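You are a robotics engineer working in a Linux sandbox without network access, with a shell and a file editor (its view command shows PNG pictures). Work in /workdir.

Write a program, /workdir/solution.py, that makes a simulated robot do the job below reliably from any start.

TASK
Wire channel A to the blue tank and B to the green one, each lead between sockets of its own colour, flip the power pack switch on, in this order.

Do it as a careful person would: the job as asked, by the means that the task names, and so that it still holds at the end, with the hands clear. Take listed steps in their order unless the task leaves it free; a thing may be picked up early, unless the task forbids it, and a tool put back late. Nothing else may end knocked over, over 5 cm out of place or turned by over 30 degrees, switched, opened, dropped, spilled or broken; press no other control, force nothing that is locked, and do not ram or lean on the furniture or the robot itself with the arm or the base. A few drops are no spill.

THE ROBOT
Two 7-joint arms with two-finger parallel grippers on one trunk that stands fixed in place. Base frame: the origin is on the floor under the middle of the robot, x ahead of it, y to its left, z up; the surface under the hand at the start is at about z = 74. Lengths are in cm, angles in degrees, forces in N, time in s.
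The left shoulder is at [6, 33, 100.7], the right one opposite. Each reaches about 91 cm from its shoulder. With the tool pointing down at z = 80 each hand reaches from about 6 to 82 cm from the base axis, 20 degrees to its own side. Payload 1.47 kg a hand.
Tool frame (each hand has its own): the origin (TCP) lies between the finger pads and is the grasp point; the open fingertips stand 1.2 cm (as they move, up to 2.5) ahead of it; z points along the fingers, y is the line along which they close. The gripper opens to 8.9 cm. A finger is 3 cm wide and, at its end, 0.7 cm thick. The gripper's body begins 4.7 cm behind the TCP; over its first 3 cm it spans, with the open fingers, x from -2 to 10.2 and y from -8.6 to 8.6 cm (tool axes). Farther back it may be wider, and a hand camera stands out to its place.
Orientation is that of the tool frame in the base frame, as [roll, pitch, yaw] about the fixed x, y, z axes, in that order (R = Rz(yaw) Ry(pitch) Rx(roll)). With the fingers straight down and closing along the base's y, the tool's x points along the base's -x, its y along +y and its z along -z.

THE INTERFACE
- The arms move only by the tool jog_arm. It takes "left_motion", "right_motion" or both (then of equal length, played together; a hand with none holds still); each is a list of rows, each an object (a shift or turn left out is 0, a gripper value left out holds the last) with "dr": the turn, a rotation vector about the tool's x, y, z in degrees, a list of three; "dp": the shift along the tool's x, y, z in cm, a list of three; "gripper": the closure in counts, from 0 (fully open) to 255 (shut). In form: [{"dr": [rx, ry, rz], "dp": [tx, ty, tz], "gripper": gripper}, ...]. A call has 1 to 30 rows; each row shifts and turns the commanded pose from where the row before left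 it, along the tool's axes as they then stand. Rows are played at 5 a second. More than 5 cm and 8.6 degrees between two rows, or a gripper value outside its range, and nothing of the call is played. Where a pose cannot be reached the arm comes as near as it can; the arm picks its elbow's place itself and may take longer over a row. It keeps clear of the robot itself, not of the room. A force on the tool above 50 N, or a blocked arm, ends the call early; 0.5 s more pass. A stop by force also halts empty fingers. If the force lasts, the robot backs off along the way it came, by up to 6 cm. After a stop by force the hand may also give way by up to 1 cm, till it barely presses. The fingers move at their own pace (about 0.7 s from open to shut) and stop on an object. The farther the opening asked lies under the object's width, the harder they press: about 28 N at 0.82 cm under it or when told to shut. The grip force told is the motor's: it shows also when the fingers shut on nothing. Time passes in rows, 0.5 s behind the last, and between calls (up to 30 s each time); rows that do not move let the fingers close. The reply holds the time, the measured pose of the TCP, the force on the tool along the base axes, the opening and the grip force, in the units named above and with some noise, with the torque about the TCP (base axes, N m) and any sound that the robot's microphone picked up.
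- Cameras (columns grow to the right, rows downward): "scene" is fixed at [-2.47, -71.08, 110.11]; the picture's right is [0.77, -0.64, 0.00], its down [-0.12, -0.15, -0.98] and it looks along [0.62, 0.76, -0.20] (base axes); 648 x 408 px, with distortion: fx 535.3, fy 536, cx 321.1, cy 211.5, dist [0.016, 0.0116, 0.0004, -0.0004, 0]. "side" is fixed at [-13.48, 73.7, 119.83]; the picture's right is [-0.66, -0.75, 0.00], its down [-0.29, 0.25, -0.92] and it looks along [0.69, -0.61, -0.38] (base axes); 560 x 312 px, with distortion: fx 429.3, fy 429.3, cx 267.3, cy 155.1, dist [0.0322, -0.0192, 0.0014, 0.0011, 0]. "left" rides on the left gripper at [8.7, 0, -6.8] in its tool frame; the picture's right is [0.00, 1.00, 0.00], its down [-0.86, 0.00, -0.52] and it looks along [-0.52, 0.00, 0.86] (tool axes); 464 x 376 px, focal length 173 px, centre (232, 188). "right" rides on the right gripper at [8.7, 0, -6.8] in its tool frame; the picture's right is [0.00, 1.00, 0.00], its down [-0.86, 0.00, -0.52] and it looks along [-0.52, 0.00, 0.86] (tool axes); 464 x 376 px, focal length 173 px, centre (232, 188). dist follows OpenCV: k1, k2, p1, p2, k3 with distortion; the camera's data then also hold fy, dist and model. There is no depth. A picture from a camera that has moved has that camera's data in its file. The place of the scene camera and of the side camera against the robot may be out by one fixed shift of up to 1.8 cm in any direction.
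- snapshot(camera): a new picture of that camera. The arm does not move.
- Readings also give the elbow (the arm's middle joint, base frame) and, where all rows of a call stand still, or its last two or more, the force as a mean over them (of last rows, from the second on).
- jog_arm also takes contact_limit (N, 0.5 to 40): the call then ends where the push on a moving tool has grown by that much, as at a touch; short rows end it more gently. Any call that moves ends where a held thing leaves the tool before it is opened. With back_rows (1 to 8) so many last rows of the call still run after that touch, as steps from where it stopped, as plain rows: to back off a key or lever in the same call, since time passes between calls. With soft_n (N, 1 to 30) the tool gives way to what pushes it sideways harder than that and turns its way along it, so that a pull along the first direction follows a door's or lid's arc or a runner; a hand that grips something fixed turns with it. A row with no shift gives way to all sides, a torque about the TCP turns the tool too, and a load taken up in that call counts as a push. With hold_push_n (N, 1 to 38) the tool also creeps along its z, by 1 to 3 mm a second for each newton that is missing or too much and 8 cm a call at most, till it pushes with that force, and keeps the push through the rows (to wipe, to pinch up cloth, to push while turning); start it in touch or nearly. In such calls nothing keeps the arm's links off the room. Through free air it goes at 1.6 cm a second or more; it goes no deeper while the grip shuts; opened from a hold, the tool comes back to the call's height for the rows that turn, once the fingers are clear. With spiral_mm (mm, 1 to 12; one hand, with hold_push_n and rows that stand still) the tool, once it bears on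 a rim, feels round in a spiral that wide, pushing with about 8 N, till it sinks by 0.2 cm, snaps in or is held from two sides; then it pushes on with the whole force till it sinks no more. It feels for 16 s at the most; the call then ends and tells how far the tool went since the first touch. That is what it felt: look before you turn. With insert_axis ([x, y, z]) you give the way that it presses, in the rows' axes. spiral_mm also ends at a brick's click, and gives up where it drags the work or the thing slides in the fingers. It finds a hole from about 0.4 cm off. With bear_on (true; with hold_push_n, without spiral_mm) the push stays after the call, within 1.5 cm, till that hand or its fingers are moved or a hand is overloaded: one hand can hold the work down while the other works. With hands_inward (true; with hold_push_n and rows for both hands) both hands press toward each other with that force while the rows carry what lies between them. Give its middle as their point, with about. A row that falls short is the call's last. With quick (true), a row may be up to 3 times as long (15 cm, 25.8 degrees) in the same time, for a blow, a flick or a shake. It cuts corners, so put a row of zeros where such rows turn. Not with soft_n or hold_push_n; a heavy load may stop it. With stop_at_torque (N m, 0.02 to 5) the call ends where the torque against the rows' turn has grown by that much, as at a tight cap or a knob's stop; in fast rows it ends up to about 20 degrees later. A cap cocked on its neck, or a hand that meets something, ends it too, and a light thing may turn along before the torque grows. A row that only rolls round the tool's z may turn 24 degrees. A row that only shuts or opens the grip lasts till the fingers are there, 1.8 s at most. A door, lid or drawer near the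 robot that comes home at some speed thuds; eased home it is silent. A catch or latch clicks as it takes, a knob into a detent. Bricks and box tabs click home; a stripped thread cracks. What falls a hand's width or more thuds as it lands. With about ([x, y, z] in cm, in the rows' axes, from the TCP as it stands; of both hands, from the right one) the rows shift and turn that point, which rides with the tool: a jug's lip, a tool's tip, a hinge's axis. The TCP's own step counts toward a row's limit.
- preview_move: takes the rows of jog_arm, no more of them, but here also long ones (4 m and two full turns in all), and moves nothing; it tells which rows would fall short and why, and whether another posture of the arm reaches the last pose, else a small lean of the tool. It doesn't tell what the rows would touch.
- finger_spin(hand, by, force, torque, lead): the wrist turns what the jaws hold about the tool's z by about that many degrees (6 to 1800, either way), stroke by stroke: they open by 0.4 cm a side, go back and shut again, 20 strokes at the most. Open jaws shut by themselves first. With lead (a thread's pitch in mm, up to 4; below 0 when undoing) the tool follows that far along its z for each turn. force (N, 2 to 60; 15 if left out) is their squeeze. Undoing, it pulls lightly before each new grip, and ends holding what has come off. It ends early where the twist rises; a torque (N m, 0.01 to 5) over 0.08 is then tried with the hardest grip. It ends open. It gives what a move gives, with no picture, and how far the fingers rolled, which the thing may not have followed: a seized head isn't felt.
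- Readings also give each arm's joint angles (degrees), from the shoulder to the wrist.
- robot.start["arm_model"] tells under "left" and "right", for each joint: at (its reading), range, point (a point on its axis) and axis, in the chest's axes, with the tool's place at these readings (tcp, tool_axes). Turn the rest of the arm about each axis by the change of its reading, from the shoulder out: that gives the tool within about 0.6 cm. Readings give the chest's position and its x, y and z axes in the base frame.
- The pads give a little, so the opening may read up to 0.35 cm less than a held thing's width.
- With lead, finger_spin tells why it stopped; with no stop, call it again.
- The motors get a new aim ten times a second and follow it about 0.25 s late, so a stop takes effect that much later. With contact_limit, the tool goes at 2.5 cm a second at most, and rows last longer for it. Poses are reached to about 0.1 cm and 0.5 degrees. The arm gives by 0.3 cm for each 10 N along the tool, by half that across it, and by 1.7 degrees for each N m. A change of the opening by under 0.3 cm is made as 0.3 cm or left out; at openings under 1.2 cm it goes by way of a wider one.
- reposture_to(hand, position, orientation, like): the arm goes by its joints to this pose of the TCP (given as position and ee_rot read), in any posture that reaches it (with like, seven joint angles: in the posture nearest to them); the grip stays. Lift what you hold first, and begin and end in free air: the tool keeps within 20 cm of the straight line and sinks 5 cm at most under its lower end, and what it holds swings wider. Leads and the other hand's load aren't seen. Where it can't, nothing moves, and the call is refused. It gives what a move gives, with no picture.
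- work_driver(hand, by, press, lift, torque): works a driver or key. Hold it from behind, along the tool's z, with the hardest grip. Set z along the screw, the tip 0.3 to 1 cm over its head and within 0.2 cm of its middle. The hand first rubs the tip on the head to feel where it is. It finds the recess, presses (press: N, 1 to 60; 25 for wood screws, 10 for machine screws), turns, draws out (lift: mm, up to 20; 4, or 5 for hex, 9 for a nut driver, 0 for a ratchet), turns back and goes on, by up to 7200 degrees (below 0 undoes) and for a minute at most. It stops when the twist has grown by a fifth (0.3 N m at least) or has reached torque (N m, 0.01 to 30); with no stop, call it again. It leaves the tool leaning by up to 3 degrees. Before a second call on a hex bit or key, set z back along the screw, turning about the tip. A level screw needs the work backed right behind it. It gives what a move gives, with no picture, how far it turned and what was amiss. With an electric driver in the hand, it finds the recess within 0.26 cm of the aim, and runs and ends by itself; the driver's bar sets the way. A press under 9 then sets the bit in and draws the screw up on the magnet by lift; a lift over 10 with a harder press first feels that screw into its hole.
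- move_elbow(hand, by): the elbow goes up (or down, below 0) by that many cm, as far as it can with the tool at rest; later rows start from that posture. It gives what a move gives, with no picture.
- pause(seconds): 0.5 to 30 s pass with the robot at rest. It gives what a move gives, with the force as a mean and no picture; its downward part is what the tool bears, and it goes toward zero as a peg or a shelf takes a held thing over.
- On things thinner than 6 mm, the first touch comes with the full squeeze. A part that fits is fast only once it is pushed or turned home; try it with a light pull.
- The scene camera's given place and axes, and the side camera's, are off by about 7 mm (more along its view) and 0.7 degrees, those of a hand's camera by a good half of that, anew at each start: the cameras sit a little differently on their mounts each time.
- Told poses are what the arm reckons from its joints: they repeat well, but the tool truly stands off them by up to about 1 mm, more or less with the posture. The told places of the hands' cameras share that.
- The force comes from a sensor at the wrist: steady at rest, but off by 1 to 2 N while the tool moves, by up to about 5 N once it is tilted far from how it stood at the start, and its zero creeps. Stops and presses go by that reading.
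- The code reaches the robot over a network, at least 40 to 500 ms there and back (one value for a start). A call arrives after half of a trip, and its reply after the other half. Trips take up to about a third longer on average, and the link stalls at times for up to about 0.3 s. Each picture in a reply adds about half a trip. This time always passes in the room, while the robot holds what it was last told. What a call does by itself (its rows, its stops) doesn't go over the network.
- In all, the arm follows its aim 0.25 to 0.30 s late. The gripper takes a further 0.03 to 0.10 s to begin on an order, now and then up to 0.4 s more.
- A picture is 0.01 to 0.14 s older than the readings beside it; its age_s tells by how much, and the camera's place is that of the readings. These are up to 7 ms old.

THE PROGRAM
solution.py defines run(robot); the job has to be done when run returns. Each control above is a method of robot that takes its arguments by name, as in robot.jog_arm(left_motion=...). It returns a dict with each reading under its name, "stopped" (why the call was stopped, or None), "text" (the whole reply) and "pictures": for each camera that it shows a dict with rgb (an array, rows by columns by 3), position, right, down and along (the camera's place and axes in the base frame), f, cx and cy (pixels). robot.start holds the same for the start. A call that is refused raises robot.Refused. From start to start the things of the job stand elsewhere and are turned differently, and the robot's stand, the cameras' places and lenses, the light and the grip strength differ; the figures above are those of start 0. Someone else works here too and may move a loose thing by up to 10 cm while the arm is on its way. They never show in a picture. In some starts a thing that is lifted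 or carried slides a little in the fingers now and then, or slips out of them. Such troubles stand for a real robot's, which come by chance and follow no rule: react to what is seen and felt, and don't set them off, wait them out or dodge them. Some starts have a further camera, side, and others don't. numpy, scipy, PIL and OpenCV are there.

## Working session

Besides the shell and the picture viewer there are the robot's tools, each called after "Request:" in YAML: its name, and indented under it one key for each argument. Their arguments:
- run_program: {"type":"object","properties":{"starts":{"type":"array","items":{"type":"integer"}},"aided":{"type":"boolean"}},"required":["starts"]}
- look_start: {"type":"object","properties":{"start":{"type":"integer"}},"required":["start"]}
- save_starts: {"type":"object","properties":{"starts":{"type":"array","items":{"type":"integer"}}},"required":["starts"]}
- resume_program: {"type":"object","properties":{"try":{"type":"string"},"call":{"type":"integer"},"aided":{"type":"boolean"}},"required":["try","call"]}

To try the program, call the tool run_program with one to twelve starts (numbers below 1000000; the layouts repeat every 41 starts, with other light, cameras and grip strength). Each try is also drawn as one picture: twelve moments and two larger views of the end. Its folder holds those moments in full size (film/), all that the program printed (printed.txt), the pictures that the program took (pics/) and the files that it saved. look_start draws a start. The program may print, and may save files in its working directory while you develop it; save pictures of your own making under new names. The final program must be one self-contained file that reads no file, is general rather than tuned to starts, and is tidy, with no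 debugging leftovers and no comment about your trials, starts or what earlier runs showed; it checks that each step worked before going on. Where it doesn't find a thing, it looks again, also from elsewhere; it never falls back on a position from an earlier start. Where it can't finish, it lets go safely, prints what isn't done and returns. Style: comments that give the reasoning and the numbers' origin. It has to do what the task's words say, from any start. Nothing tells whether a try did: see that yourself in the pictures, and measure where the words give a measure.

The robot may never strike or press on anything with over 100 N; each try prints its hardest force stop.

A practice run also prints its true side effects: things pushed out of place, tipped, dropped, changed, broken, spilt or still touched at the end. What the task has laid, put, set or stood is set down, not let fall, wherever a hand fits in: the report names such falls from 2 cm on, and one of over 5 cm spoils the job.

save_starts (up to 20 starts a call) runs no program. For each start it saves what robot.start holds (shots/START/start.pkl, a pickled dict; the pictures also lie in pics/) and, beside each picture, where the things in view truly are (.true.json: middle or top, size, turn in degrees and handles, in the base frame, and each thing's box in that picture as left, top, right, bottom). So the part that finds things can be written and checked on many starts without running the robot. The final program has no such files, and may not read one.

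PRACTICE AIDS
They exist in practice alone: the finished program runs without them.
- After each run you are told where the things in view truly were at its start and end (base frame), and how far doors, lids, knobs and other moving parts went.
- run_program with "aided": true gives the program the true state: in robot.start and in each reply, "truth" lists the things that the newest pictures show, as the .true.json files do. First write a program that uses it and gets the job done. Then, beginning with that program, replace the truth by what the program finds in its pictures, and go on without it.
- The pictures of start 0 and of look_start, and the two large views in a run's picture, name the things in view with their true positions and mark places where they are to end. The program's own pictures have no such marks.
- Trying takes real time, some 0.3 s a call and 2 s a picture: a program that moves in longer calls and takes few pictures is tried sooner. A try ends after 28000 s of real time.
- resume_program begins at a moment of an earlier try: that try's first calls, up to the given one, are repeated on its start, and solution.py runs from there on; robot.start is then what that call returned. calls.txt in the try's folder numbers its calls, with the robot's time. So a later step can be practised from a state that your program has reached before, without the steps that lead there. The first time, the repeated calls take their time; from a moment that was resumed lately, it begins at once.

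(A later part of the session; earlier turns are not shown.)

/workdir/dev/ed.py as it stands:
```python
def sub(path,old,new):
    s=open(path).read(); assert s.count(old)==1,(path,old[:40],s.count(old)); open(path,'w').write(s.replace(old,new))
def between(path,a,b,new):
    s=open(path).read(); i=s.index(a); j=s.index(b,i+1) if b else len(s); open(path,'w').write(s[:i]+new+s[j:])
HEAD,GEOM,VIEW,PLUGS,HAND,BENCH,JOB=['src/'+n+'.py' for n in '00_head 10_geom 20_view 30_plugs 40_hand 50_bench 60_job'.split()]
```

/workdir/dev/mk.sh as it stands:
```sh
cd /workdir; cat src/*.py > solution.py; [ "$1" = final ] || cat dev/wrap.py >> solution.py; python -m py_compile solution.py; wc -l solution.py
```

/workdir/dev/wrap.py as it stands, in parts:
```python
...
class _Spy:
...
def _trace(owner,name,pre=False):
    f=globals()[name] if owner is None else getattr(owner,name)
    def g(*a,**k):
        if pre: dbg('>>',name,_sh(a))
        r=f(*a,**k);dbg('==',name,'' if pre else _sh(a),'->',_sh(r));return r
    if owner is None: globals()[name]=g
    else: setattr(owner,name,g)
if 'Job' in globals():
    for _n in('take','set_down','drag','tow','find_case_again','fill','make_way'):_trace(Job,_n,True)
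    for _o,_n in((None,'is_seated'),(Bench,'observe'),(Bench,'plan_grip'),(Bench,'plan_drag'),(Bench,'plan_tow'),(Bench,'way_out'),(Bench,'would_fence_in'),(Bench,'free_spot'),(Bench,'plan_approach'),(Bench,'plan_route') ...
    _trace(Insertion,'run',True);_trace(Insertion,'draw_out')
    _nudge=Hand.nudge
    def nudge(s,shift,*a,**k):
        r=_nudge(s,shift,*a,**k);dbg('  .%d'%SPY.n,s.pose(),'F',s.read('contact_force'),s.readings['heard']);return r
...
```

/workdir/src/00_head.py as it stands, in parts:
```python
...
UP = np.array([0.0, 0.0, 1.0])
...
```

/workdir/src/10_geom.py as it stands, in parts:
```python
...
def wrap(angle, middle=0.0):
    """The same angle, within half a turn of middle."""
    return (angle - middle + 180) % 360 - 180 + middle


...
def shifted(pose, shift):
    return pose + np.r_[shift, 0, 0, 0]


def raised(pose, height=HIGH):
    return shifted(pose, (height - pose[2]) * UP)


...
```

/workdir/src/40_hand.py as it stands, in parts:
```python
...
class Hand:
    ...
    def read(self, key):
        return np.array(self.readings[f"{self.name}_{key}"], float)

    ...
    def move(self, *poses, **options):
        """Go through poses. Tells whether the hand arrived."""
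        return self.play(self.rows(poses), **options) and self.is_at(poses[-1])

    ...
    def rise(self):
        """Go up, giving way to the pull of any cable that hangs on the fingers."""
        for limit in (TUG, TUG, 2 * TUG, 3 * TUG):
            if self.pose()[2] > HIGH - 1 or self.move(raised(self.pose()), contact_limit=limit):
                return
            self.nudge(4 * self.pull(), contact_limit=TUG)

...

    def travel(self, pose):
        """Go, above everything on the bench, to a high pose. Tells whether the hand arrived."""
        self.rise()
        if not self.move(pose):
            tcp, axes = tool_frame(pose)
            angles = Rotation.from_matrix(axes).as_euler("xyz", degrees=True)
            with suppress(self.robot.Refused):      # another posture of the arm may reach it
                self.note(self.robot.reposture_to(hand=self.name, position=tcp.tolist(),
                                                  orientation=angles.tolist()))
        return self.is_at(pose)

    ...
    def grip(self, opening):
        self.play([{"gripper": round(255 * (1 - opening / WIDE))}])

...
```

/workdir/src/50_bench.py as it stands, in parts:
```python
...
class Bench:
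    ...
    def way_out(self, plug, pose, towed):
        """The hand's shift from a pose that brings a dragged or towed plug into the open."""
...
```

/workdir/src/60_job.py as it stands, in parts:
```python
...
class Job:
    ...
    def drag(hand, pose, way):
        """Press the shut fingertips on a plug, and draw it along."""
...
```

```bash
cd /workdir && cat src/5*.py
```

```text
# ---------------------------------------------------------------- what is known of the bench

class Bench:
    """The places of the things, kept up to date by looking, and the plans that follow from them."""

    def __init__(self):
        self.pack = Case("pack", (18.0, 21.0, 9.2))
        self.pack.sockets = [Socket(self.pack, *socket) for socket in PACK_SOCKETS]
        self.tanks = [Case(name, (12.2, 21.4, 9.4)) for name in ("blue", "green")]
        for tank in self.tanks:
            tank.sockets = [Socket(tank, tank.name, *socket) for socket in TANK_SOCKETS]
        self.cases = [self.pack] + self.tanks
        self.edge = None        # x of the bench's near edge
        self.loose = []         # the plugs that are in no socket
        self.tops = []          # the latest views of the bench, newest first
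        self.drags = []         # the poses from which a drag was tried, so that none is repeated

    def find_cases(self, views, cases):
        """Place these cases anew. Tells whether all of them were found."""
        places = [find_pack(views) if case is self.pack else find_tank(case, views)
                  for case in cases]
        for case, place in zip(cases, places):
            if place is not None:
                case.place = place
        return all(place is not None for place in places)

    def top_view(self, view, grip=None):
        """The bench in a view, less what the cases, their plugs and a held plug hide."""
        solids = [case.corners(margin=0.3) for case in self.cases]
        solids += [socket.seated().to_base(1.4 * PLUG_PARTS[0])
                   for case in self.cases for socket in case.sockets if socket.plug]
        solids += [view.tcp + grip.to_tool(1.4 * part) @ view.axes.T for part in PLUG_PARTS if grip]
        eye = view.eye()
        top = TopView(view, np.r_[eye[:2], PLUG_Z], min(1.6 * (eye[2] - TABLE), 45), solids,
                      self.edge + 0.3)
        self.tops = [top] + self.tops[:11]
        return top

    def observe(self, hand, grip=None):
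        """Look from where the hand is, past any plug in it. Returns the loose plugs seen."""
        lying = [plug for plug in self.loose if not (grip and plug is grip.plug)]
        return follow(lying, self.top_view(hand.look(), grip))

    def would_fence_in(self, view, grip, socket):
        """Whether a view shows a plug on the bench that this held one would stand over."""
        top = self.top_view(view, grip)
        # From so low, a cable in the air looks thick enough to score up to 0.8.
        return any(plug.score > 0.82 and socket.overhangs(plug)
                   for colour in top.paint for plug in top.plugs(colour))

    def clutter(self, points, fresh=1):
        """1 where a cable lay at the last sight or in one of so many fresh views, or if unseen."""
        taken = np.ones(points.shape[:-1])
        for top in reversed(self.tops):
            taken = np.where(top.at(top.shown, points), top.at(top.cables, points), taken)
        return np.max([taken, *(top.at(top.cables, points) for top in self.tops[:fresh])], axis=0)

    def room(self, points, cable=0.0):
        """Distance from the nearest case."""
        return np.min([case.distance(points, cable) for case in self.cases], axis=0)

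    def clearance(self, pose, opening, plug):
        """How near a hand comes to anything but this plug, on its way down to a pose."""
        tcp, axes = tool_frame(pose)
        points = tcp + hand_points(opening) @ axes.T
        return min([self.room(np.r_[points, points + 3 * UP], STIFF).min()]
                   + [other.distance(points).min() for other in self.loose if other is not plug])

    def plan_order(self, joints):
        """Joints in the order that lays leads over the fewest loose plugs, the tank's first.

        The plugs lie before the pack, where mostly a lead from the pack comes near them.
        Other things being equal, a plug near a case goes before a lead can fence it in.
        """
        def cost(order):
            return sum(np.clip(5.5 - leeway(plug, [plug.centre], order)[0], 0, 1)
                       - turn * self.room(plug.centre) / 100
                       for turn, (plug, _) in enumerate(order))

        return min((sorted(order, key=lambda joint: joint[1].case is self.pack)
                    for order in permutations(joints)), key=cost)

    def plan_grip(self, plug, fresh):
        """The best grip on a plug that touches nothing else, or None."""
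        # Jaws that shut on a cable right beside the plug squeeze it under, and lift it too.
        flanks = box(np.arange(-1.5, 1.6, 0.12), (-1.1, -0.9, 0.9, 1.1), (0,))
        flanked = self.clutter(plug.to_base(flanks)).mean() > 0.06      # shade gives under 0.04
        options = []
        for opening, along in product((3.0, 2.0), (-0.25, 1.0, 2.0, 3.2, -1.8, -3.2)):
            # Where the fingers come down and shut, less the plug's own shadow.
            sides = np.arange(1.3, opening / 2 + 1.0, 0.12)
            swept = box(along + np.arange(-1.7, 1.8, 0.12), np.r_[sides, -sides], (0,))
            cables = self.clutter(plug.to_base(swept), fresh).mean()
            gap = 0.42 if flanked or cables > 0.02 else 0.12    # over a cable, or over the bench
            for tilt, lean in product((TILT, 0, 20, 30), (0, 10, -10, 16, -16)):
                slope, roll = np.sin(np.radians([tilt, abs(lean)]))
                height = gap + FINGER_HALF * slope + (opening / 2 + 0.75) * roll
                # How far the higher finger reaches down the plug's side, where it does most.
                bite = BODY_WIDTH - height - 0.6 * roll + min(along + 1.1, 1.1) * slope
                tips = plug.to_base([along, 0, height - BODY_WIDTH / 2])
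                pose = make_pose(tips, plug.yaw, tilt, lean)
                square = (along, tilt, lean, gap) == (-0.25, TILT, 0, 0.12)
                cost = 4 * cables + abs(along) / 10 + tilt / 200 - opening / 50 - bite - square
                if bite > 0.2:
                    options.append((cost, Grip(plug, pose, opening, square)))
        options.sort(key=lambda option: option[0])
        return next((grip for _, grip in options
                     if self.clearance(grip.pose, grip.opening, plug) > 0.45), None)

    def plan_drag(self, plug):
        """The pose with the flat of the shut fingertips on a plug that leaves the most room."""
        options = []
        # The tips hold a plug only a little better than the bench does: at 10 degrees they slip.
        for along, offset, yaw, tilt in product((0, -1, 1), (0, -0.7, 0.7, -1.4, 1.4),
                                                range(0, 360, 20), (0, -4, 4)):
            tips = plug.to_base([along, 0, BODY_WIDTH / 2]) + offset * ahead(yaw)
            pose = make_pose(tips, yaw, tilt)
            tried = sum(np.linalg.norm(tips - old[:3]) < 0.8 for old in self.drags)
            awkward = (abs(along) + abs(offset) + abs(tilt) / 2) / 12
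            options.append((tried / 2 + awkward - min(self.clearance(pose, 0.0, plug), 0.8), pose))
        self.drags.append(min(options, key=lambda option: option[0])[1])
        return self.drags[-1]

    def plan_tow(self, plug):
        """A pose for gripping a plug's cable at the first place where it lies free, or None."""
        sides = np.arange(1.1, 2.4, 0.12)
        swept = box(np.arange(-1.7, 1.8, 0.12), np.r_[sides, -sides], (0,))
        for (point, yaw), turn in product(self.tops[0].trace(plug), (0, 180)):
            pose = raised(make_pose(point, yaw + turn, 0), CABLE_GRIP)
            if (self.clutter(point + swept @ level_axes(yaw)).mean() < 0.02
                    and self.clearance(pose, 3.0, plug) > 0.45):
                return pose
        return None

    def way_out(self, plug, pose, towed):
        """The hand's shift from a pose that brings a dragged or towed plug into the open."""
        rope = towed * (pose[:3] - plug.centre) * [1, 1, 0]

        def gain(way):
            # A towed plug trails behind the hand.
            shift = (rope + way) * (1 - np.linalg.norm(rope) / np.linalg.norm(rope + way))
            spot = plug.centre + shift
            gaps = [other.distance(spot) for other in self.loose if other is not plug]
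            gaps.append(plug.centre[0] + min(shift[0], (rope + way)[0]) - self.edge)
            swept = plane(plug.centre, ahead(plug.yaw), shift,
                          np.arange(-1.5, 3.2, 0.1), np.arange(0.1, 1.5, 0.02))
            clear = [self.clearance(shifted(pose, way / parts), 0.0, plug) for parts in (1, 2, 4)]
            return (np.minimum(gaps, 6).sum() + min(self.room(spot + 4 * UP, STIFF), 9)
                    + 4 * min(*clear, 0.8) - 40 * self.clutter(swept).mean())

        ways = [(9 if towed else 5) * ahead(yaw) for yaw in range(0, 360, 20)]
        return max((way for way in ways if way @ rope >= 0), key=gain)

    def free_spot(self, grip, near, yaw, joints):
        """A bare place for a plug near a point, with room for the hand, clear of coming leads."""
        plug, line = grip.plug, np.arange(-20, 21)
        spots = box(near[0] + line, near[1] + line, (PLUG_Z,))
        spots = spots[spots[:, 0] > min(self.edge + 5, near[0] + 15)]
        patch = box(np.arange(-4, 4.6, 0.25), np.arange(-3.25, 3.3, 0.25), (0,)) @ level_axes(yaw)
        room = self.room(spots + 4 * UP, STIFF / 2)
        lacks = [3.5 - other.distance(spots + along * ahead(yaw))
                 for other in self.loose if other is not plug for along in (-10, -6, -2.5, 2.5)]
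        partner, clear = plug.partner, leeway(plug, spots, joints)
        lacks += [6.5 - clear, 10 * (6 - room), (11 - room) / 2,
                  np.linalg.norm(spots - partner.centre, axis=1) - 1.8 * HALF_LEAD]
        if not grip.square:     # the jaws may also hold another lead, which sticks out ahead
            lacks += [(self.edge + 10 - spots[:, 0]) / 4]
        if partner in self.loose:
            # Laid across each other, a lead's ends get twisted together. So the plug keeps
            # to its own side, and leaves room for the other end if that has to follow.
            side = ahead(partner.yaw + 90)
            side *= np.sign((plug.centre - partner.centre) @ side)
            lacks += [3.5 - (spots - partner.centre) @ side,
                      (11 * in_the_way(partner, joints) - clear) / 2]
        # A lead that pulled is caught, as round a case's foot, some 15 cm off in that direction.
        lacks += [4 * (np.linalg.norm((spots - place - 15 * pull)[:, :2], axis=1) - 11)
                  for place, pull in grip.tugs]
        # In cm of detour: a cable across the patch counts 15, each cm that is lacking 10.
        cost = (300 * self.clutter(spots[:, None] + patch).mean(1)
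                + 10 * np.maximum(lacks, 0).sum(0) + np.linalg.norm((spots - near)[:, :2], axis=1))
        return spots[cost.argmin()]

    def gaps(self, poses, grip):
        """How near a hand and the plug in it come to the cases, all along a way."""
        boot = [-BODY_LENGTH / 2 - BOOT_LENGTH, 0, 0]
        points = np.r_[hand_points(1.6), grip.to_tool([*PLUG_PARTS[0], boot])]
        return np.array([self.room(tcp + points @ axes.T).min()
                         for tcp, axes in map(tool_frame, sweep(poses, 1.5, 12))])

    def risk(self, poses, grip):
        """A cost for a way that grows steeply as the gaps shrink under 1.5 cm."""
        return np.sum(np.maximum(1.5 - self.gaps(poses, grip), 0) ** 3)

    def plan_route(self, grip, start, goal):
        """Poses that carry a plug to a goal low over the bench, bending away from the cases."""
        start, end = raised(start, max(start[2], CARRY)), raised(goal, max(goal[2], CARRY))

        def route(back):
            bends = [shifted(pose, [-back, 0, 0]) for pose in (start, end) if back]
            return [start, *bends, end]

        back = min((0, 2, 4, 7, 10, 14), key=lambda back: back / 50 + self.risk(route(back), grip))
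        return route(back) + [goal]

    def plan_approach(self, grip, socket):
        """The offset from which to look at a socket and go toward it, and the hand's lean.

        Where another case or its plugs are in the way, the hand comes in higher or from
        the side, and rolls about the pin, which is round. A socket that needs no look is
        approached from nearer by, which spares a caught lead 4 cm.
        """
        def cost(option):
            offset, lean = option
            way = [grip.facing(socket, stage, lean)
                   for stage in (offset, [-CLOSE, 0, offset[2]], [-CLOSE, 0, 0])]
            return self.risk(way, grip) + abs(offset[1]) / 30 + offset[2] / 8 + abs(lean) / 60

        back = STAND_OFF - 4 * socket.sighted
        offsets = box((-back,), (0, 2.5, -2.5, 5, -5, 7.5, -7.5), (0.5, 2.2))
        return min(product(offsets, (0, 15, -15, 30, -30)), key=cost)


# ---------------------------------------------------------------- pushing a plug home

class Insertion:
    """A held plug on its way into a socket, by feel.

    pin is its tip from the socket's mouth, load the force on it and twist the torque
    about it (N cm). Their axes: inward, to the left across the jaws, and up between them.
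    """
    BIND = 20.0     # more twist than friction gives: the pin bears on both sides of the hole

    def __init__(self, hand, grip, socket):
        self.hand, self.grip, self.socket = hand, grip, socket
        self.home = False
        self.zero = self.frame = self.pin = self.load = self.twist = None

    def sense(self, tare=False):
        tcp, axes = self.hand.frame()
        wrench = np.array([self.hand.read("contact_force"), 100 * self.hand.read("moment")])
        if tare:
            self.zero = wrench
        force, torque = wrench - self.zero
        arm = axes @ self.grip.to_tool(PIN_TIP)
        self.frame = Rotation.from_euler("ZX", self.hand.pose()[3:5], degrees=True).as_matrix()
        self.pin, self.load, self.twist = np.array(
            [tcp + arm - self.socket.mouth(), force, torque - np.cross(arm, force)]) @ self.frame

    def step(self, inward, turn=(0, 0), bear=0.0):
        """Go inward and turn about the pin (nose down, nose left), giving way sideways.

        The pin keeps bearing down with half the push, and bear N more: that holds a light
        tank on its feet, which would slide at about 13 N.
        """
        axes, count = self.hand.frame()[1], int(abs(inward) / 3) + 1
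        shift = np.r_[inward, GIVE[1:] * (self.load[1:] + [0, self.load[0] / 2 - bear])]
        row = {"dp": (self.frame @ shift @ axes / count).tolist(),
               "dr": (self.frame[:, 1:] @ turn @ axes / count).tolist()}
        self.hand.play([row] * count, about=self.grip.to_tool(PIN_TIP - [0.45, 0, 0]).tolist())
        self.sense()
        self.home |= self.pin[0] > 1 and "snap" in self.hand.readings["heard"]

    def find_hole(self):
        """Try the place that was seen, then places round it. Tells whether the pin is in."""
        hand, lean = self.hand, self.hand.pose()[4]
        # The jaws fix the plug sideways, so a miss most likely means that it has tipped in them.
        for left, dip in ((0, 0), (0, 4.5), (0, -4.5), (0, 9), (0, -9),
                          (0.2, 0), (-0.2, 0), (0, 12)):
            before = self.grip.facing(self.socket, [-CLOSE, left, 0], lean)
            before[5] -= dip
            if not (hand.move(before, contact_limit=TUG) and hand.holds()):
                break
            if not hand.nudge(before[:3] + 0.45 * ahead(before[3]) - hand.pose()[:3],
                              contact_limit=TUG):
                break
            self.sense(tare=True)
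            if self.enter():
                return True
            self.draw_out()
        return False

    def enter(self):
        """Go half way in by small steps. Tells whether the pin is in the hole."""
        height = self.pin[2]
        # The hole is free for 0.3 cm; from there on its springs rub with 4 to 8 N.
        for _ in range(13):
            depth, push = self.pin[0], -self.load[0]
            if depth > 0.8 or (depth > 0.6 and push > 10) or (depth < 0.28 and push > 6.5):
                break
            if push < 10:
                self.step(0.22)
            else:       # wedged in the mouth: a plug that made the hand give way down points up
                self.step(0, (np.sign(height - self.pin[2]), 0))
        return self.pin[0] > 0.6

    def centre(self, way):
        """Turn the pin one way till it binds, then back to the middle of its play.

        The play is about 2 degrees each way, and a pin at its end jams under the push.
        Beyond it the pads twist by a degree for each 25 N cm.
        """
        for _ in range(10):
            self.step(0, way)
            against = -self.twist[1:] @ way
            if against > self.BIND:
                break
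        self.step(0, -np.multiply(way, min(1.7 + against / 25, 4) if against > self.BIND else 8))

    def push(self):
        """Push the pin on from half way, harder each time, till the plug snaps in."""
        for force, bear in ((22, 0), (26, 2), (30, 4)):
            if bear:
                self.centre((0, 1))     # a tank that slid has also turned
            self.centre((1, 0))
            if self.hand.pose()[5] < -4:    # the plug has tipped so far that a finger would hit
                return
            # In one go the plug has no time to creep in the jaws.
            rest = max(PIN_LENGTH - self.pin[0], 0.5)
            self.step(rest + GIVE[0] * (force + self.load[0]), bear=bear)
            self.step(0.9 * GIVE[0] * self.load[0])
            if self.home:
                return

    def draw_out(self):
        """Come back to before the socket. Tells whether the pin came free."""
        self.step(GIVE[0] * self.load[0] - CLOSE - self.pin[0])
        return self.load[0] < 4

    def run(self):
        """Tells whether the plug is home. If not, it is in the hand and out of the socket."""
        if not self.find_hole():
            return False
        for _ in range(3):
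            self.push()
            if self.home or self.draw_out():
                return self.home
            self.step(GIVE[0] * self.load[0])
        raise Trouble(f"a plug sticks half way in at {self.socket.name}")
```

```bash
cd /workdir && cat src/6*.py; cat dev/sum.py
```

```text
# ---------------------------------------------------------------- the job

class Job:
    def __init__(self, robot):
        readings = dict(robot.start)
        self.hands = [Hand(robot, readings, name) for name in ("left", "right")]
        self.bench = Bench()
        self.leads = {}         # for each colour, the left and the right lead's two plugs

    # ------------------------------------------------------------ looking

    def survey(self):
        """Calibrate the cameras; find the cases, the bench's edge and the four leads."""
        bench, views = self.bench, []

        def look_from(x, y, z, yaw, tilt, middle=0.0):
            for hand in self.hands:
                hand.travel(make_pose([x, middle + y * hand.side, z], yaw * hand.side, tilt))
                views.append(hand.look())

        for hand in self.hands:
            views.append(hand.look())
            hand.camera.search_mount(views[-1].rgb)
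            calibrate(hand.camera, views[-1:])
        # With the camera toward the robot, a hand looks at the cases' fronts.
        for x, y, z in ((50, 20, 96), (58, 28, 98), (42, 16, 100), (44, 34, 104)):
            look_from(x, y, z, -180, -15)
            if bench.find_cases(views[-2:], [case for case in bench.cases if case.place is None]):
                break
        else:
            raise Trouble("the power pack and both tanks were not found")
        x, middle, _ = bench.pack.place
        look_from(x - 14, 24, 92, -120, TILT, middle)
        for hand in self.hands:
            calibrate(hand.camera, [v for v in views if v.camera is hand.camera], bench.cases)

        limit = min(case.corners()[:, 0].min() for case in bench.cases) - 5
        for back, y in ((20, 22), (10, 32), (24, 34), (12, 20)):
            bench.edge = bench.edge or find_edge(views[:2], limit) or find_edge(views[-2:], limit)
            if bench.edge:
                tops = [bench.top_view(view) for view in views[-6:]]
                plugs = {colour: count_plugs(tops, colour)[:4] for colour in ("black", "red")}
                bench.loose = plugs["black"] + plugs["red"]
                if len(bench.loose) == 8:
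                    self.leads = {colour: pair_up(plugs[colour]) for colour in plugs}
                    return
            look_from(x - back, y, 94, -90, 25, middle)
        raise Trouble("the four leads were not found")

    @staticmethod
    def face(hand, case, back, left):
        """Look at a case's front from above, with the fingers so far before it and to its left."""
        hand.travel(make_pose(case.to_base([-back, left, HIGH]), case.place[2]))
        return hand.look()

    def find_case_again(self, hand, case):
        """Look afresh for a case that is not where it was."""
        hand.rise()
        hand.grip(WIDE)
        for back, left in ((10, 0), (18, 8), (18, -8), (4, 0)):
            hand.travel(make_pose(case.to_base([-back, left, 96]), 180, -15))
            view = hand.look()
            if self.bench.find_cases([view], [case]):
                any(align(view, socket) for socket in case.sockets if not socket.plug)
                return
        raise Trouble(f"the {case.name} case was not found again")

    def look_at(self, hand, plug, forward=-5, left=0, turn=0, up=0):
        """Look from above a plug's last place. Returns the loose plugs seen.

        With the fingers 5 cm back, the camera is nearly plumb over the plug.
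        """
        tips = plug.to_base([forward, left, 0])
        hand.travel(raised(make_pose(tips, plug.yaw + turn), HIGH + up))
        return self.bench.observe(hand)

    def review(self, hand, plugs):
        """See where these plugs lie now: a lead that was moved has dragged plugs about."""
        seen = []
        for plug in plugs:
            if plug not in seen:
                seen += self.look_at(hand, plug)

    def find_plug(self, hand, plug):
        """Look for a plug where it was last seen, then from round about."""
        looks = ((-5, 0, 0, 0), (3, 0, 0, 4), (0, 0, 60, 8), (8, 0, 0, 14),
                 (-10, 10, -40, 14), (-10, -10, 40, 14), (-22, 0, 0, 14))
        for _ in range(4):
            for look in looks:
                if plug in self.look_at(hand, plug, *look):
                    return
                plug.missed += not self.bench.tops[0].shows(plug)      # a hidden place counts too
            if not self.haul_in(hand, plug):
                break
        raise Trouble(f"a {plug.colour} plug was not found again")

    def haul_in(self, hand, plug):
        """Draw in a cable that runs over the bench's edge, in case this lost plug hangs on it."""
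        bench = self.bench
        pose = find_overhang(bench.tops[:7], plug, bench.edge)
        if pose is not None and hand.travel(raised(shifted(pose, -5 * ahead(pose[3])))):
            bench.observe(hand)
            pose = find_overhang(bench.tops[:1], plug, bench.edge)
        if pose is None or not hand.travel(raised(pose)):
            return False
        hand.pinch(pose)
        # Drawn upward, the plug rides over the edge instead of hooking under it.
        lifted = raised(pose, CARRY)
        hand.move(lifted, shifted(lifted, -10 * ahead(pose[3])), contact_limit=TUG)
        hand.move(raised(hand.pose(), PLUG_Z), contact_limit=TUG)
        hand.release(3.0)
        plug.adopt(Plug(plug.colour, np.r_[pose[:2], PLUG_Z], pose[3]))
        return True

    def confirm(self, hand, plug, pose):
        """Look again from just over a grip, to a millimetre. Tells whether the plug is there."""
        first, above = replace(plug), shifted(pose, 5 * UP)
        if not (hand.travel(raised(above)) and hand.move(above)):
            return False
        seen = plug in self.bench.observe(hand)
        # From here a lid may hide the plug, or its top mirror a lamp: a good first look stands.
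        if first.score > max(seen * plug.score + 0.12, 0.75):
            plug.adopt(first)
            return True
        return seen and np.linalg.norm(plug.centre - first.centre) < 2

    # ------------------------------------------------------------ handling plugs

    def take(self, hand, plug, square=False):
        """Take a plug off the bench. Returns the grip, or None if the hand is still empty.

        A plug that allows no grip, or no square one if that is asked for, is only dislodged.
        """
        bench = self.bench
        hand.rise()
        hand.grip(3.0)
        self.find_plug(hand, plug)
        grip = bench.plan_grip(plug, 1)
        if grip is None or (square and not grip.square):
            self.dislodge(hand, plug)
            return None
        if not (self.confirm(hand, plug, grip.pose) and (grip := bench.plan_grip(plug, 2))):
            return None
        hand.grip(grip.opening)
        if hand.lower(grip.pose):
            hand.grip(0)
            if hand.read("opening") > BODY_WIDTH + 0.15:    # a cable lies alongside: shut over it
                hand.grip(grip.opening)
                hand.nudge(0.3 * UP)
                hand.grip(0)
        if not hand.holds():
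            hand.grip(3.0)
            self.find_plug(hand, plug)
            if plug.distance(grip.pose[:3]) < 1.5:      # lying there, it would be missed again
                self.dislodge(hand, plug)
            return None
        tcp, axes = hand.frame()
        grip.pose, grip.axes = hand.pose(), level_axes(hand.pose()[3]) @ axes
        grip.centre = (plug.centre - tcp) @ axes * [1, 0, 1]    # the jaws centre and align it
        grip.square &= abs(hand.read("opening") - BODY_WIDTH) < 0.1     # wider: a cable is held too
        hand.nudge(0.3 * UP)        # off the bench, so that guarded moves start unloaded
        if grip.centre[0] > 1.2:    # held behind a cable that crosses it: draw it out from under
            hand.nudge(-4 * ahead(plug.yaw), contact_limit=TUG)
        return grip

    def dislodge(self, hand, plug):
        """Get a plug that the jaws can't get round into the open, in two ways by turns."""
        pose = self.bench.plan_drag(plug)
        out_of_reach = self.bench.clearance(pose, 0.0, plug) < 0
        towed = (out_of_reach or plug.dragged) and self.tow(hand, plug)
        if not towed:
            self.drag(hand, pose, self.bench.way_out(plug, pose, towed=False))
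        plug.dragged = not towed

    @staticmethod
    def drag(hand, pose, way):
        """Press the shut fingertips on a plug, and draw it along."""
        hand.rise()
        hand.grip(0)
        if hand.travel(raised(pose)) and hand.move(shifted(pose, 0.8 * UP), contact_limit=8):
            hand.nudge(-1.3 * UP, 0.15, contact_limit=3)
            hand.nudge(-0.22 * UP)      # the arm gives 0.03 cm a newton: a press of 7 N
            hand.nudge(way, 0.08, contact_limit=12)     # over 0.5 cm a second, the plug judders
            hand.nudge(UP)

    def tow(self, hand, plug):
        """Draw a plug along by its cable. Tells whether the jaws got the cable."""
        self.look_at(hand, plug, forward=-14)       # so that the fingers hide none of the cable
        pose = self.bench.plan_tow(plug)
        if pose is None or not hand.travel(raised(pose)):
            return False
        way = self.bench.way_out(plug, pose, towed=True)
        held = hand.pinch(pose)
        if held:
            hand.nudge(0.3 * UP)
            hand.nudge(way, contact_limit=TUG)
        hand.release(3.0)
        return held

    def carry(self, hand, grip, goal):
        """Carry a plug, stopping if its lead catches. Tells whether it arrived in the hand."""
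        route = self.bench.plan_route(grip, hand.pose(), goal)
        if hand.holds() and hand.move(*route, contact_limit=TUG):
            return hand.holds()
        grip.tugs.append((grip.to_base([0, 0, 0], hand.pose()), hand.pull()))
        grip.plug.caught |= hand.holds()
        return False

    def set_down(self, hand, grip, joints=()):
        """Lay a held plug on a bare place, or where the hand is if it can't get there."""
        plug = grip.plug
        # Left turned against a caught lead, the plug would come to lie on its own cable.
        yaw = (grip.pose if plug.caught else hand.pose())[3]
        pose = np.r_[grip.pose[:3] + 0.1 * UP, yaw, grip.pose[4:]]
        spot = grip.to_base([0, 0, 0], hand.pose())
        # Carrying the plug drags its lead about, so the place is looked at again from above it.
        arrived = False
        for _ in range(5):
            near, spot = spot, self.bench.free_spot(grip, spot, yaw, joints)
            pose[:2] += (spot - grip.to_base([0, 0, 0], pose))[:2]
            if not hand.holds() or (arrived and np.linalg.norm(spot - near) < 1.5):
                break
            # Coming down forward, the plug lands ahead of its own cable.
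            arrived = self.carry(hand, grip, raised(shifted(pose, -3 * ahead(yaw)), CARRY))
            self.bench.observe(hand, grip)
        if not arrived:
            pose = raised(hand.pose(), pose[2])
        if hand.holds():
            hand.move(pose, contact_limit=TUG)
        plug.centre = np.r_[grip.to_base([0, 0, 0], hand.pose())[:2], PLUG_Z]
        plug.yaw, plug.missed = hand.pose()[3], 1       # its lead may still throw it aside
        hand.release(grip.opening)

    def aim(self, hand, grip, socket):
        """Carry a held plug to just before a socket, and see exactly where both are.

        Tells whether the plug is ready to go in; None if the case may have been moved.
        """
        for _ in range(2):      # held back by the lead, the hand looks from there and cuts short
            offset, lean = self.bench.plan_approach(grip, socket)
            arrived = self.carry(hand, grip, grip.facing(socket, offset, lean))
            if not hand.holds():
                return False
            view = hand.look()
            socket.sighted = socket.sighted or align(view, socket)
            if arrived or not socket.sighted:
                break
        if not (arrived and socket.sighted):
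            return None
        # The lead in hand may have swept another plug under the socket.
        if socket.delays < 2 and self.bench.would_fence_in(view, grip, socket):
            socket.delays += 1
            return False
        if not hand.move(grip.facing(socket, [-CLOSE, 0, offset[2]], lean), contact_limit=TUG):
            return False
        slide = slide_in_hand(view, grip)
        if slide > 0.15:        # a cable on the bench may have looked like more of the plug
            slide = min(slide, slide_in_hand(hand.look(), grip))
        if abs(slide) > 0.35:
            return False
        grip.centre = grip.to_tool([slide, 0, 0])
        return hand.holds()

    def plug_in(self, hand, grip, socket):
        """One try at getting a held plug home in a socket. It ends with an empty hand."""
        plug = grip.plug
        ready = grip.square and self.aim(hand, grip, socket)
        if ready and Insertion(hand, grip, socket).run():
            hand.release(2.2)
            socket.plug, plug.centre, plug.yaw = plug, socket.seated().centre, socket.case.place[2]
            self.bench.loose.remove(plug)
            self.check(hand, [socket])
            return
        # A fresh grip from the flat bench puts a crooked or shifted plug right.
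        self.set_down(hand, grip)
        if ready is None:
            self.find_case_again(hand, socket.case)
        if grip.square:     # where a look with the plug in hand may fail, the empty hand looks
            socket.sighted = ((ready is None or plug.caught)
                              and align(self.face(hand, socket.case, 16, socket.left), socket))

    def check(self, hand, sockets):
        """Look at plugs in one case from above; one that is not home counts as loose again."""
        case = sockets[0].case
        middle = np.mean([socket.left for socket in sockets])
        for back, left in ((11, 0), (15, 3), (13, -3)):
            view = self.face(hand, case, back, middle + left)
            sockets = [socket for socket in sockets if not is_seated(view, socket)]
            if not sockets:
                return
            self.find_case_again(hand, case)
        for socket in sockets:
            plug, socket.plug = socket.plug, None
            plug.centre, plug.yaw = case.to_base([-5, socket.left, PLUG_Z]), case.place[2]
            self.bench.loose.append(plug)

    def make_way(self, hand, joints):
        """Move the plugs that the first joint's lead would lie on to where none of them will."""
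        for plug in sorted(self.bench.loose, key=lambda plug: -self.bench.room(plug.centre)):
            for _ in range(3):
                if in_the_way(plug, joints):
                    grip = self.take(hand, plug)
                    if grip:
                        self.set_down(hand, grip, joints)

    def fill(self, hand, plug, socket):
        """Get a plug home, unless another one turns out to need moving first.

        A plug that lies badly is lifted aside, or every third time dislodged.
        """
        awkward, delays = 0, socket.delays
        for _ in range(15):
            grip = self.take(hand, plug, square=awkward % 3 == 2)
            awkward = 0 if grip and grip.square else awkward + 1
            if grip:
                self.plug_in(hand, grip, socket)
            if socket.plug or socket.delays > delays:
                return
        raise Trouble(f"the {socket.colour} plug would not go home at {socket.name}")

    # ------------------------------------------------------------ the steps

    def wire(self, channel, tank):
        """Join a channel to a tank with the two leads on the tank's side, by the hand there."""
        side = int(tank.place[1] < self.bench.pack.place[1])
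        hand = self.hands[side]
        self.hands[1 - side].park()
        outlets = [socket for socket in self.bench.pack.sockets if socket.name == channel]
        joints = []
        for colour, leads in self.leads.items():
            # Taken to the tank, the end nearer the robot leaves the other one where it lies;
            # the far end would lever it toward the bench's edge.
            joints += zip(leads[side], [s for s in tank.sockets + outlets if s.colour == colour])
        for _ in range(3):
            while rest := [joint for joint in joints if not joint[1].plug]:
                self.review(hand, [plug for plug, _ in rest])
                rest = self.bench.plan_order(rest)
                self.make_way(hand, rest)
                self.fill(hand, *rest[0])
            self.check(hand, outlets)
            self.check(hand, tank.sockets)
            if all(socket.plug for _, socket in joints):
                return
        raise Trouble("a plug keeps coming out")

    def switch_on(self):
        """Press the rocker's rear end, marked I, down with the heel of the shut fingertips."""
        pack, tilt = self.bench.pack, 25
        hand = min(self.hands, key=lambda hand: abs(hand.pose()[1] - pack.place[1]))
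        heel = FINGER_HALF * np.array([np.cos(np.radians(tilt)), 0, np.sin(np.radians(tilt))])
        for _ in range(3):
            hand.grip(0)
            pose = make_pose(pack.to_base(heel + [ROCKER_BACK + 1.2, 0, ROCKER_Z + 1]),
                             pack.place[2], tilt)
            if hand.travel(raised(pose, HIGH + 1)) and hand.move(pose, contact_limit=5):
                zero, clicked = hand.read("contact_force"), False
                for _ in range(15):
                    going = hand.nudge(-0.2 * UP)
                    clicked = "click" in hand.readings["heard"]
                    if clicked or not going or (hand.read("contact_force") - zero)[2] > 38:
                        break
                # That end stands 0.35 cm over the rocker's middle when off, under it when on.
                down = hand.pose()[2] - heel[2] < ROCKER_Z + 0.15
                hand.move(raised(pose, HIGH + 1))
                if clicked and down:
                    return
            self.find_case_again(hand, pack)
        raise Trouble("the rocker did not click over")

    def let_go(self):
        """Lay down whatever a hand still holds, and take both hands away."""
        for hand in self.hands:
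            with suppress(hand.robot.Refused):
                if hand.holds():
                    hand.move(raised(hand.pose(), PLUG_Z), contact_limit=TUG)
                hand.grip(3.0)
                hand.park()


def run(robot):
    job = Job(robot)
    blue, green = job.bench.tanks
    steps = [("finding the things", job.survey),
             ("wiring channel A to the blue tank", lambda: job.wire("A", blue)),
             ("wiring channel B to the green tank", lambda: job.wire("B", green)),
             ("switching the power pack on", job.switch_on)]
    try:
        while steps:
            steps[0][1]()
            print("Done:", steps.pop(0)[0])
    except (Trouble, robot.Refused) as trouble:
        print(f"Stopped: {trouble}. Not done:", ", ".join(name for name, _ in steps))
    job.let_go()
import sys,re,glob
for run in sorted(sum((glob.glob('/workdir/runs/'+a+'*') if '_' not in a else ['/workdir/runs/'+a] for a in sys.argv[1:]),[])):
    out=[];pl=0;last=''
    for l in open(run+'/dbg.txt'):
        n=re.match(r'#(\d+) t(\S+)',l)
        if n:last=n.group(1);tt=n.group(2)
        if l.startswith('>> make_way'): out.append('\n #%s '%last)
        elif l.startswith('>> fill'): out.append(re.search(r'> <(\w+ \w+)',l).group(1).upper()+':')
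        elif l.startswith('== take'):
            m=re.search(r'grip \[(.*?)\] (\S+) (\w+)',l)
            out.append('take-' if not m else 'T' if m.group(3)=='True' else 't(l%.0f,t%.0f,z%.1f)'%tuple(float(m.group(1).split()[i]) for i in(4,5,2)))
        elif re.match('>> (set_down|drag|tow|find_case_again|untangle|switch_on)',l): out.append(l.split()[1]+'#'+last)
        elif l.startswith('== align') and 'False' in l: out.append('align-')
        elif l.startswith('== is_seated') and 'False' in l: out.append('seated-')
        elif l.startswith('== would_fence') and l.strip().endswith('True'): out.append('FENCE')
        elif l.startswith('== slide'): out.append('s'+l.split()[-1])
        elif ' pin ' in l:
            v=[list(map(float,x.split())) for x in re.findall(r'\[(.*?)\]',l)[:5]];w=l.split()[1]
            if w=='enter':
                pl=v[1][0];rock=0
                if v[0][0]<.28 and v[1][0]<-6.5: out.append('miss')
                if v[4][0]: out.append('wedge')
            if w=='centre': rock+=1;tl=v[3][2]
            if w=='draw_out' and v[1][0]>4: out.append('STUCK')
            if w=='push' and float(l.split(' in ')[1].split()[0])>.3: out.append('[p%.0f r%d t%.1f d%.2f F%.0f,%.0f,%.0f M%.0f,%.0f%s]'%(-pl,rock,tl,v[0][0],-v[1][0],v[1][1],v[1][2],v[2][1],v[2][2],' ok' if 'snap' in l else ''));rock=0
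        elif l.startswith('== hooks') and 'True' in l: out.append('hooked')
        elif n:
            rest=l.rsplit(']',1)[1].strip() if l.count(']')==4 else l.split(']',4)[4].strip()
            if rest: out.append('<#%s %s %s>'%(last,'/'.join(x for x in l.split()[4].split('/')[-3:] if x not in('move','plug_in')),rest[:22]))
            if l.split()[2]=='rep': out.append('REPOSTURE#'+last)
        elif 'Error' in l or 'click' in l: out.append(l.strip()[-60:])
    print(run.split('/')[-1],'t',tt,' '.join(out));print('  ',open(run+'/printed.txt').read().strip().split('\n')[-1])
```

```bash
cd /workdir && cat dev/ed.py && python - <<'E'
exec(open('dev/ed.py').read())
between(JOB,'    @staticmethod\n    def drag','    def tow','')
sub(JOB,'self.drag(hand, pose, self.bench.way_out(plug, pose, towed=False))','hand.drag(pose, self.bench.way_out(plug, pose, towed=False))')
sub(HAND,'    def travel(self, pose):','''    def drag(self, pose, way):
        """Press the shut fingertips on a plug, and draw it along."""
        self.rise()
        self.grip(0)
        if self.travel(raised(pose)) and self.move(shifted(pose, 0.8 * UP), contact_limit=8):
            self.nudge(-1.3 * UP, 0.15, contact_limit=3)
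            self.nudge(-0.22 * UP)      # the arm gives 0.03 cm a newton: a press of 7 N
            self.nudge(way, 0.08, contact_limit=12)     # over 0.5 cm a second, the plug judders
            self.nudge(UP)

    def travel(self, pose):''')
sub('dev/wrap.py',"'set_down','drag','tow'","'set_down','tow'")
sub('dev/wrap.py',"    _trace(Insertion,'run',True)","    _trace(Hand,'drag',True);_trace(Insertion,'run',True)")
E
grep -n "def dislodge" -A 16 src/60_job.py; sh dev/mk.sh
```

```text
def sub(path,old,new):
    s=open(path).read(); assert s.count(old)==1,(path,old[:40],s.count(old)); open(path,'w').write(s.replace(old,new))
def between(path,a,b,new):
    s=open(path).read(); i=s.index(a); j=s.index(b,i+1) if b else len(s); open(path,'w').write(s[:i]+new+s[j:])
HEAD,GEOM,VIEW,PLUGS,HAND,BENCH,JOB=['src/'+n+'.py' for n in '00_head 10_geom 20_view 30_plugs 40_hand 50_bench 60_job'.split()]
166:    def dislodge(self, hand, plug):
167-        """Get a plug that the jaws can't get round into the open, in two ways by turns."""
168-        pose = self.bench.plan_drag(plug)
169-        out_of_reach = self.bench.clearance(pose, 0.0, plug) < 0
170-        towed = (out_of_reach or plug.dragged) and self.tow(hand, plug)
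171-        if not towed:
172-            hand.drag(pose, self.bench.way_out(plug, pose, towed=False))
173-        plug.dragged = not towed
174-
175-    def tow(self, hand, plug):
176-        """Draw a plug along by its cable. Tells whether the jaws got the cable."""
177-        self.look_at(hand, plug, forward=-14)       # so that the fingers hide none of the cable
178-        pose = self.bench.plan_tow(plug)
179-        if pose is None or not hand.travel(raised(pose)):
180-            return False
181-        way = self.bench.way_out(plug, pose, towed=True)
182-        held = hand.pinch(pose)
1764 solution.py
```

Request:
run_program:
  starts: [32,98,42,155,196]

```text
start 32: the program ran to its end; ended at 628 s after 395 calls; force stops 0; side effects: none; picture: runs/053_start32/film.png
truly, at the start (base frame, cm): red lead middle [39.5, 28.0, 74.2]; red plug middle [35.8, 12.6, 74.6], turned 87.0 degrees; red plug middle [40.8, 12.2, 74.6], turned 89.0 degrees; black lead middle [50.1, 13.1, 74.2]; black plug middle [42.9, -1.1, 74.6], turned 76.0 degrees; black plug middle [47.7, -2.6, 74.6], turned 70.0 degrees; black lead middle [25.1, -20.1, 71.9]; black plug middle [31.4, -6.1, 74.6], turned -120.0 degrees; black plug middle [35.5, -8.9, 74.6], turned -97.0 degrees; red lead middle [48.8, -35.5, 74.2]; red plug middle [42.5, -20.9, 74.6], turned 107.0 degrees; red plug middle [47.3, -19.7, 74.6], turned 99.0 degrees; power pack switch middle [57.0, -5.7, 83.4], turned to -12.0 degrees (shut -12.0, open 12.0); blue blotting tank middle [67.4, 19.1, 79.3], turned -64.0 degrees; power pack middle [63.6, -6.2, 78.6], turned -95.0 degrees
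truly, at the end (base frame, cm): red lead middle [46.8, 8.1, 76.2]; red plug middle [63.8, 10.5, 78.8], turned 117.0 degrees; red plug middle [53.7, -2.5, 78.8], turned 160.0 degrees; black lead middle [43.8, 13.2, 76.0]; black plug middle [58.4, 21.3, 78.8], turned 134.0 degrees; black plug middle [54.1, 1.7, 78.8], turned 145.0 degrees; black lead middle [38.6, -16.0, 76.1]; black plug middle [50.9, -26.2, 78.8], turned 36.0 degrees; black plug middle [53.3, -8.3, 78.8], turned -93.0 degrees; red lead middle [48.4, -31.8, 75.6]; red plug middle [49.9, -38.1, 78.8], turned 60.0 degrees; red plug middle [52.9, -12.5, 78.8], turned 64.0 degrees; power pack switch middle [57.1, -5.7, 83.4], turned to 12.0 degrees (shut -12.0, open 12.0); green blotting tank middle [57.6, -32.8, 79.3], turned -95.0 degrees
truly, parts that move: power pack switch turns from -12 (shut) to 12 (open) degrees: -12 at the start, -12 to 12 on the way, 12 at the end
Done: finding the things
Done: wiring channel A to the blue tank
Done: wiring channel B to the green tank
Done: switching the power pack on

start 98: the program ran to its end; ended at 574 s after 377 calls; force stops 0; side effects: none; picture: runs/053_start98/film.png
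truly, at the start (base frame, cm): red lead middle [41.6, 12.9, 74.2]; red plug middle [36.5, -2.7, 74.6], turned 71.0 degrees; red plug middle [41.8, -2.5, 74.6], turned 87.0 degrees; black lead middle [48.6, 15.7, 74.3]; black plug middle [46.1, 0.7, 74.6], turned 46.0 degrees; black plug middle [50.9, -0.6, 74.6], turned 69.0 degrees; black lead middle [42.9, -37.7, 74.3]; black plug middle [35.1, -23.9, 74.6], turned -66.0 degrees; black plug middle [40.1, -22.0, 74.6], turned 128.0 degrees; red lead middle [41.6, -27.5, 74.3]; red plug middle [39.1, -12.2, 74.6], turned 32.0 degrees; red plug middle [42.4, -11.8, 74.6], turned 69.0 degrees; power pack switch middle [57.6, -4.5, 83.4], turned to -12.0 degrees (shut -12.0, open 12.0); blue blotting tank middle [56.7, 22.4, 79.3], turned -90.0 degrees
truly, at the end (base frame, cm): red lead middle [38.5, 5.7, 76.1]; red plug middle [49.5, 16.3, 78.8], turned 144.0 degrees; red plug middle [54.1, -1.7, 78.8], turned 141.0 degrees; black lead middle [46.0, 20.2, 75.8]; black plug middle [49.5, 28.3, 78.8], turned 100.0 degrees; black plug middle [54.1, 2.5, 78.8], turned 105.0 degrees; black lead middle [43.5, -20.2, 76.1]; black plug middle [55.9, -25.1, 78.8], turned 82.0 degrees; black plug middle [54.2, -7.5, 78.8], turned 41.0 degrees; red lead middle [44.7, -26.0, 76.2]; red plug middle [58.6, -36.8, 78.8], turned 86.0 degrees; red plug middle [54.2, -11.7, 78.8], turned 122.0 degrees; power pack switch middle [57.8, -4.5, 83.4], turned to 12.0 degrees (shut -12.0, open 12.0); blue blotting tank middle [56.8, 22.4, 79.3], turned -90.0 degrees; green blotting tank middle [64.3, -29.3, 79.3], turned -77.0 degrees
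truly, parts that move: power pack switch turns from -12 (shut) to 12 (open) degrees: -12 at the start, -12 to 12 on the way, 12 at the end
Done: finding the things
Done: wiring channel A to the blue tank
Done: wiring channel B to the green tank
Done: switching the power pack on

start 42: the program ran to its end; ended at 758 s after 408 calls; force stops 0; side effects: none; picture: runs/053_start42/film.png
truly, at the start (base frame, cm): red lead middle [47.1, 15.5, 74.2]; red plug middle [40.3, 1.2, 74.6], turned 74.0 degrees; red plug middle [45.1, -0.3, 74.6], turned 88.0 degrees; black lead middle [54.4, 27.0, 74.3]; black plug middle [45.3, 14.0, 74.6], turned -114.0 degrees; black plug middle [49.9, 11.8, 74.6], turned 62.0 degrees; black lead middle [30.4, -35.3, 74.2]; black plug middle [32.4, -19.5, 74.6], turned 54.0 degrees; black plug middle [37.2, -20.9, 74.6], turned 68.0 degrees; red lead middle [44.9, -32.2, 74.2]; red plug middle [46.7, -16.4, 74.6], turned 79.0 degrees; red plug middle [51.6, -17.8, 74.6], turned 74.0 degrees; power pack switch middle [58.5, -0.2, 83.4], turned to -12.0 degrees (shut -12.0, open 12.0)
truly, at the end (base frame, cm): red lead middle [45.4, 13.8, 76.3]; red plug middle [61.5, 18.8, 78.8], turned -151.0 degrees; red plug middle [54.7, 2.3, 78.8], turned -144.0 degrees; black lead middle [45.3, 19.6, 76.1]; black plug middle [60.3, 30.8, 78.8], turned 119.0 degrees; black plug middle [54.2, 6.5, 78.8], turned 167.0 degrees; black lead middle [52.2, -2.9, 75.8]; black plug middle [63.6, -19.0, 78.8], turned 25.0 degrees; black plug middle [55.3, -3.4, 78.8], turned -60.0 degrees; red lead middle [45.4, -13.5, 76.0]; red plug middle [57.4, -29.3, 78.8], turned 40.0 degrees; red plug middle [55.8, -7.6, 78.8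], turned 77.0 degrees; power pack switch middle [58.6, -0.1, 83.4], turned to 12.0 degrees (shut -12.0, open 12.0); green blotting tank middle [66.7, -27.9, 79.3], turned -121.0 degrees; blue blotting tank middle [68.1, 25.6, 79.3], turned -84.0 degrees
truly, parts that move: power pack switch turns from -12 (shut) to 12 (open) degrees: -12 at the start, -12 to 12 on the way, 12 at the end
Done: finding the things
Done: wiring channel A to the blue tank
Done: wiring channel B to the green tank
Done: switching the power pack on

start 155: the program ran to its end; ended at 643 s after 404 calls; force stops 0; side effects: none; picture: runs/053_start155/film.png
truly, at the start (base frame, cm): red lead middle [39.5, 28.0, 74.2]; red plug middle [35.8, 12.6, 74.6], turned 87.0 degrees; red plug middle [40.8, 12.2, 74.6], turned 89.0 degrees; black lead middle [50.1, 13.1, 74.2]; black plug middle [42.9, -1.1, 74.6], turned 76.0 degrees; black plug middle [47.7, -2.6, 74.6], turned 70.0 degrees; black lead middle [25.1, -20.1, 71.9]; black plug middle [31.4, -6.1, 74.6], turned -119.0 degrees; black plug middle [35.5, -8.9, 74.6], turned -121.0 degrees; red lead middle [48.8, -35.5, 74.2]; red plug middle [42.5, -20.9, 74.6], turned 107.0 degrees; red plug middle [47.3, -19.7, 74.6], turned 99.0 degrees; power pack switch middle [57.0, -5.7, 83.4], turned to -12.0 degrees (shut -12.0, open 12.0); green blotting tank middle [57.6, -32.8, 79.3], turned -95.0 degrees; power pack middle [63.6, -6.2, 78.6], turned -95.0 degrees
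truly, at the end (base frame, cm): red lead middle [46.8, 7.6, 76.2]; red plug middle [63.8, 10.5, 78.8], turned 117.0 degrees; red plug middle [53.7, -2.5, 78.8], turned 113.0 degrees; black lead middle [43.8, 13.1, 76.0]; black plug middle [58.4, 21.2, 78.8], turned 142.0 degrees; black plug middle [54.1, 1.7, 78.8], turned 120.0 degrees; black lead middle [38.6, -16.0, 76.1]; black plug middle [50.9, -26.2, 78.8], turned 17.0 degrees; black plug middle [53.3, -8.3, 78.8], turned -59.0 degrees; red lead middle [48.4, -31.8, 75.6]; red plug middle [49.9, -38.2, 78.8], turned 71.0 degrees; red plug middle [52.9, -12.5, 78.8], turned 61.0 degrees; power pack switch middle [57.1, -5.7, 83.4], turned to 12.0 degrees (shut -12.0, open 12.0); green blotting tank middle [57.6, -32.8, 79.3], turned -95.0 degrees
truly, parts that move: power pack switch turns from -12 (shut) to 12 (open) degrees: -12 at the start, -12 to 12 on the way, 12 at the end
Done: finding the things
Done: wiring channel A to the blue tank
Done: wiring channel B to the green tank
Done: switching the power pack on

start 196: the program ran to its end; ended at 644 s after 410 calls; force stops 0; side effects: none; picture: runs/053_start196/film.png
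truly, at the start (base frame, cm): red lead middle [39.5, 28.0, 74.2]; red plug middle [35.8, 12.6, 74.6], turned 87.0 degrees; red plug middle [40.8, 12.2, 74.6], turned 89.0 degrees; black lead middle [50.1, 13.1, 74.2]; black plug middle [42.9, -1.1, 74.6], turned 76.0 degrees; black plug middle [47.7, -2.6, 74.6], turned 70.0 degrees; black lead middle [25.1, -20.1, 71.9]; black plug middle [31.4, -6.1, 74.6], turned -121.0 degrees; black plug middle [35.5, -8.9, 74.6], turned -97.0 degrees; red lead middle [48.8, -35.5, 74.2]; red plug middle [42.5, -20.9, 74.6], turned 107.0 degrees; red plug middle [47.3, -19.7, 74.6], turned 99.0 degrees; power pack switch middle [57.0, -5.7, 83.4], turned to -12.0 degrees (shut -12.0, open 12.0)
truly, at the end (base frame, cm): red lead middle [46.5, 7.2, 76.3]; red plug middle [63.5, 10.5, 78.8], turned 116.0 degrees; red plug middle [53.7, -2.5, 78.8], turned 102.0 degrees; black lead middle [43.8, 13.1, 75.9]; black plug middle [58.3, 21.4, 78.8], turned 136.0 degrees; black plug middle [54.1, 1.7, 78.8], turned 145.0 degrees; black lead middle [38.6, -16.0, 76.1]; black plug middle [50.9, -26.2, 78.8], turned -56.0 degrees; black plug middle [53.3, -8.3, 78.8], turned 27.0 degrees; red lead middle [48.4, -31.8, 75.6]; red plug middle [49.9, -38.2, 78.8], turned 60.0 degrees; red plug middle [52.9, -12.5, 78.8], turned 46.0 degrees; power pack switch middle [57.1, -5.7, 83.4], turned to 12.0 degrees (shut -12.0, open 12.0); green blotting tank middle [57.6, -32.8, 79.3], turned -95.0 degrees
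truly, parts that move: power pack switch turns from -12 (shut) to 12 (open) degrees: -12 at the start, -12 to 12 on the way, 12 at the end
Done: finding the things
Done: wiring channel A to the blue tank
Done: wiring channel B to the green tank
Done: switching the power pack on
```

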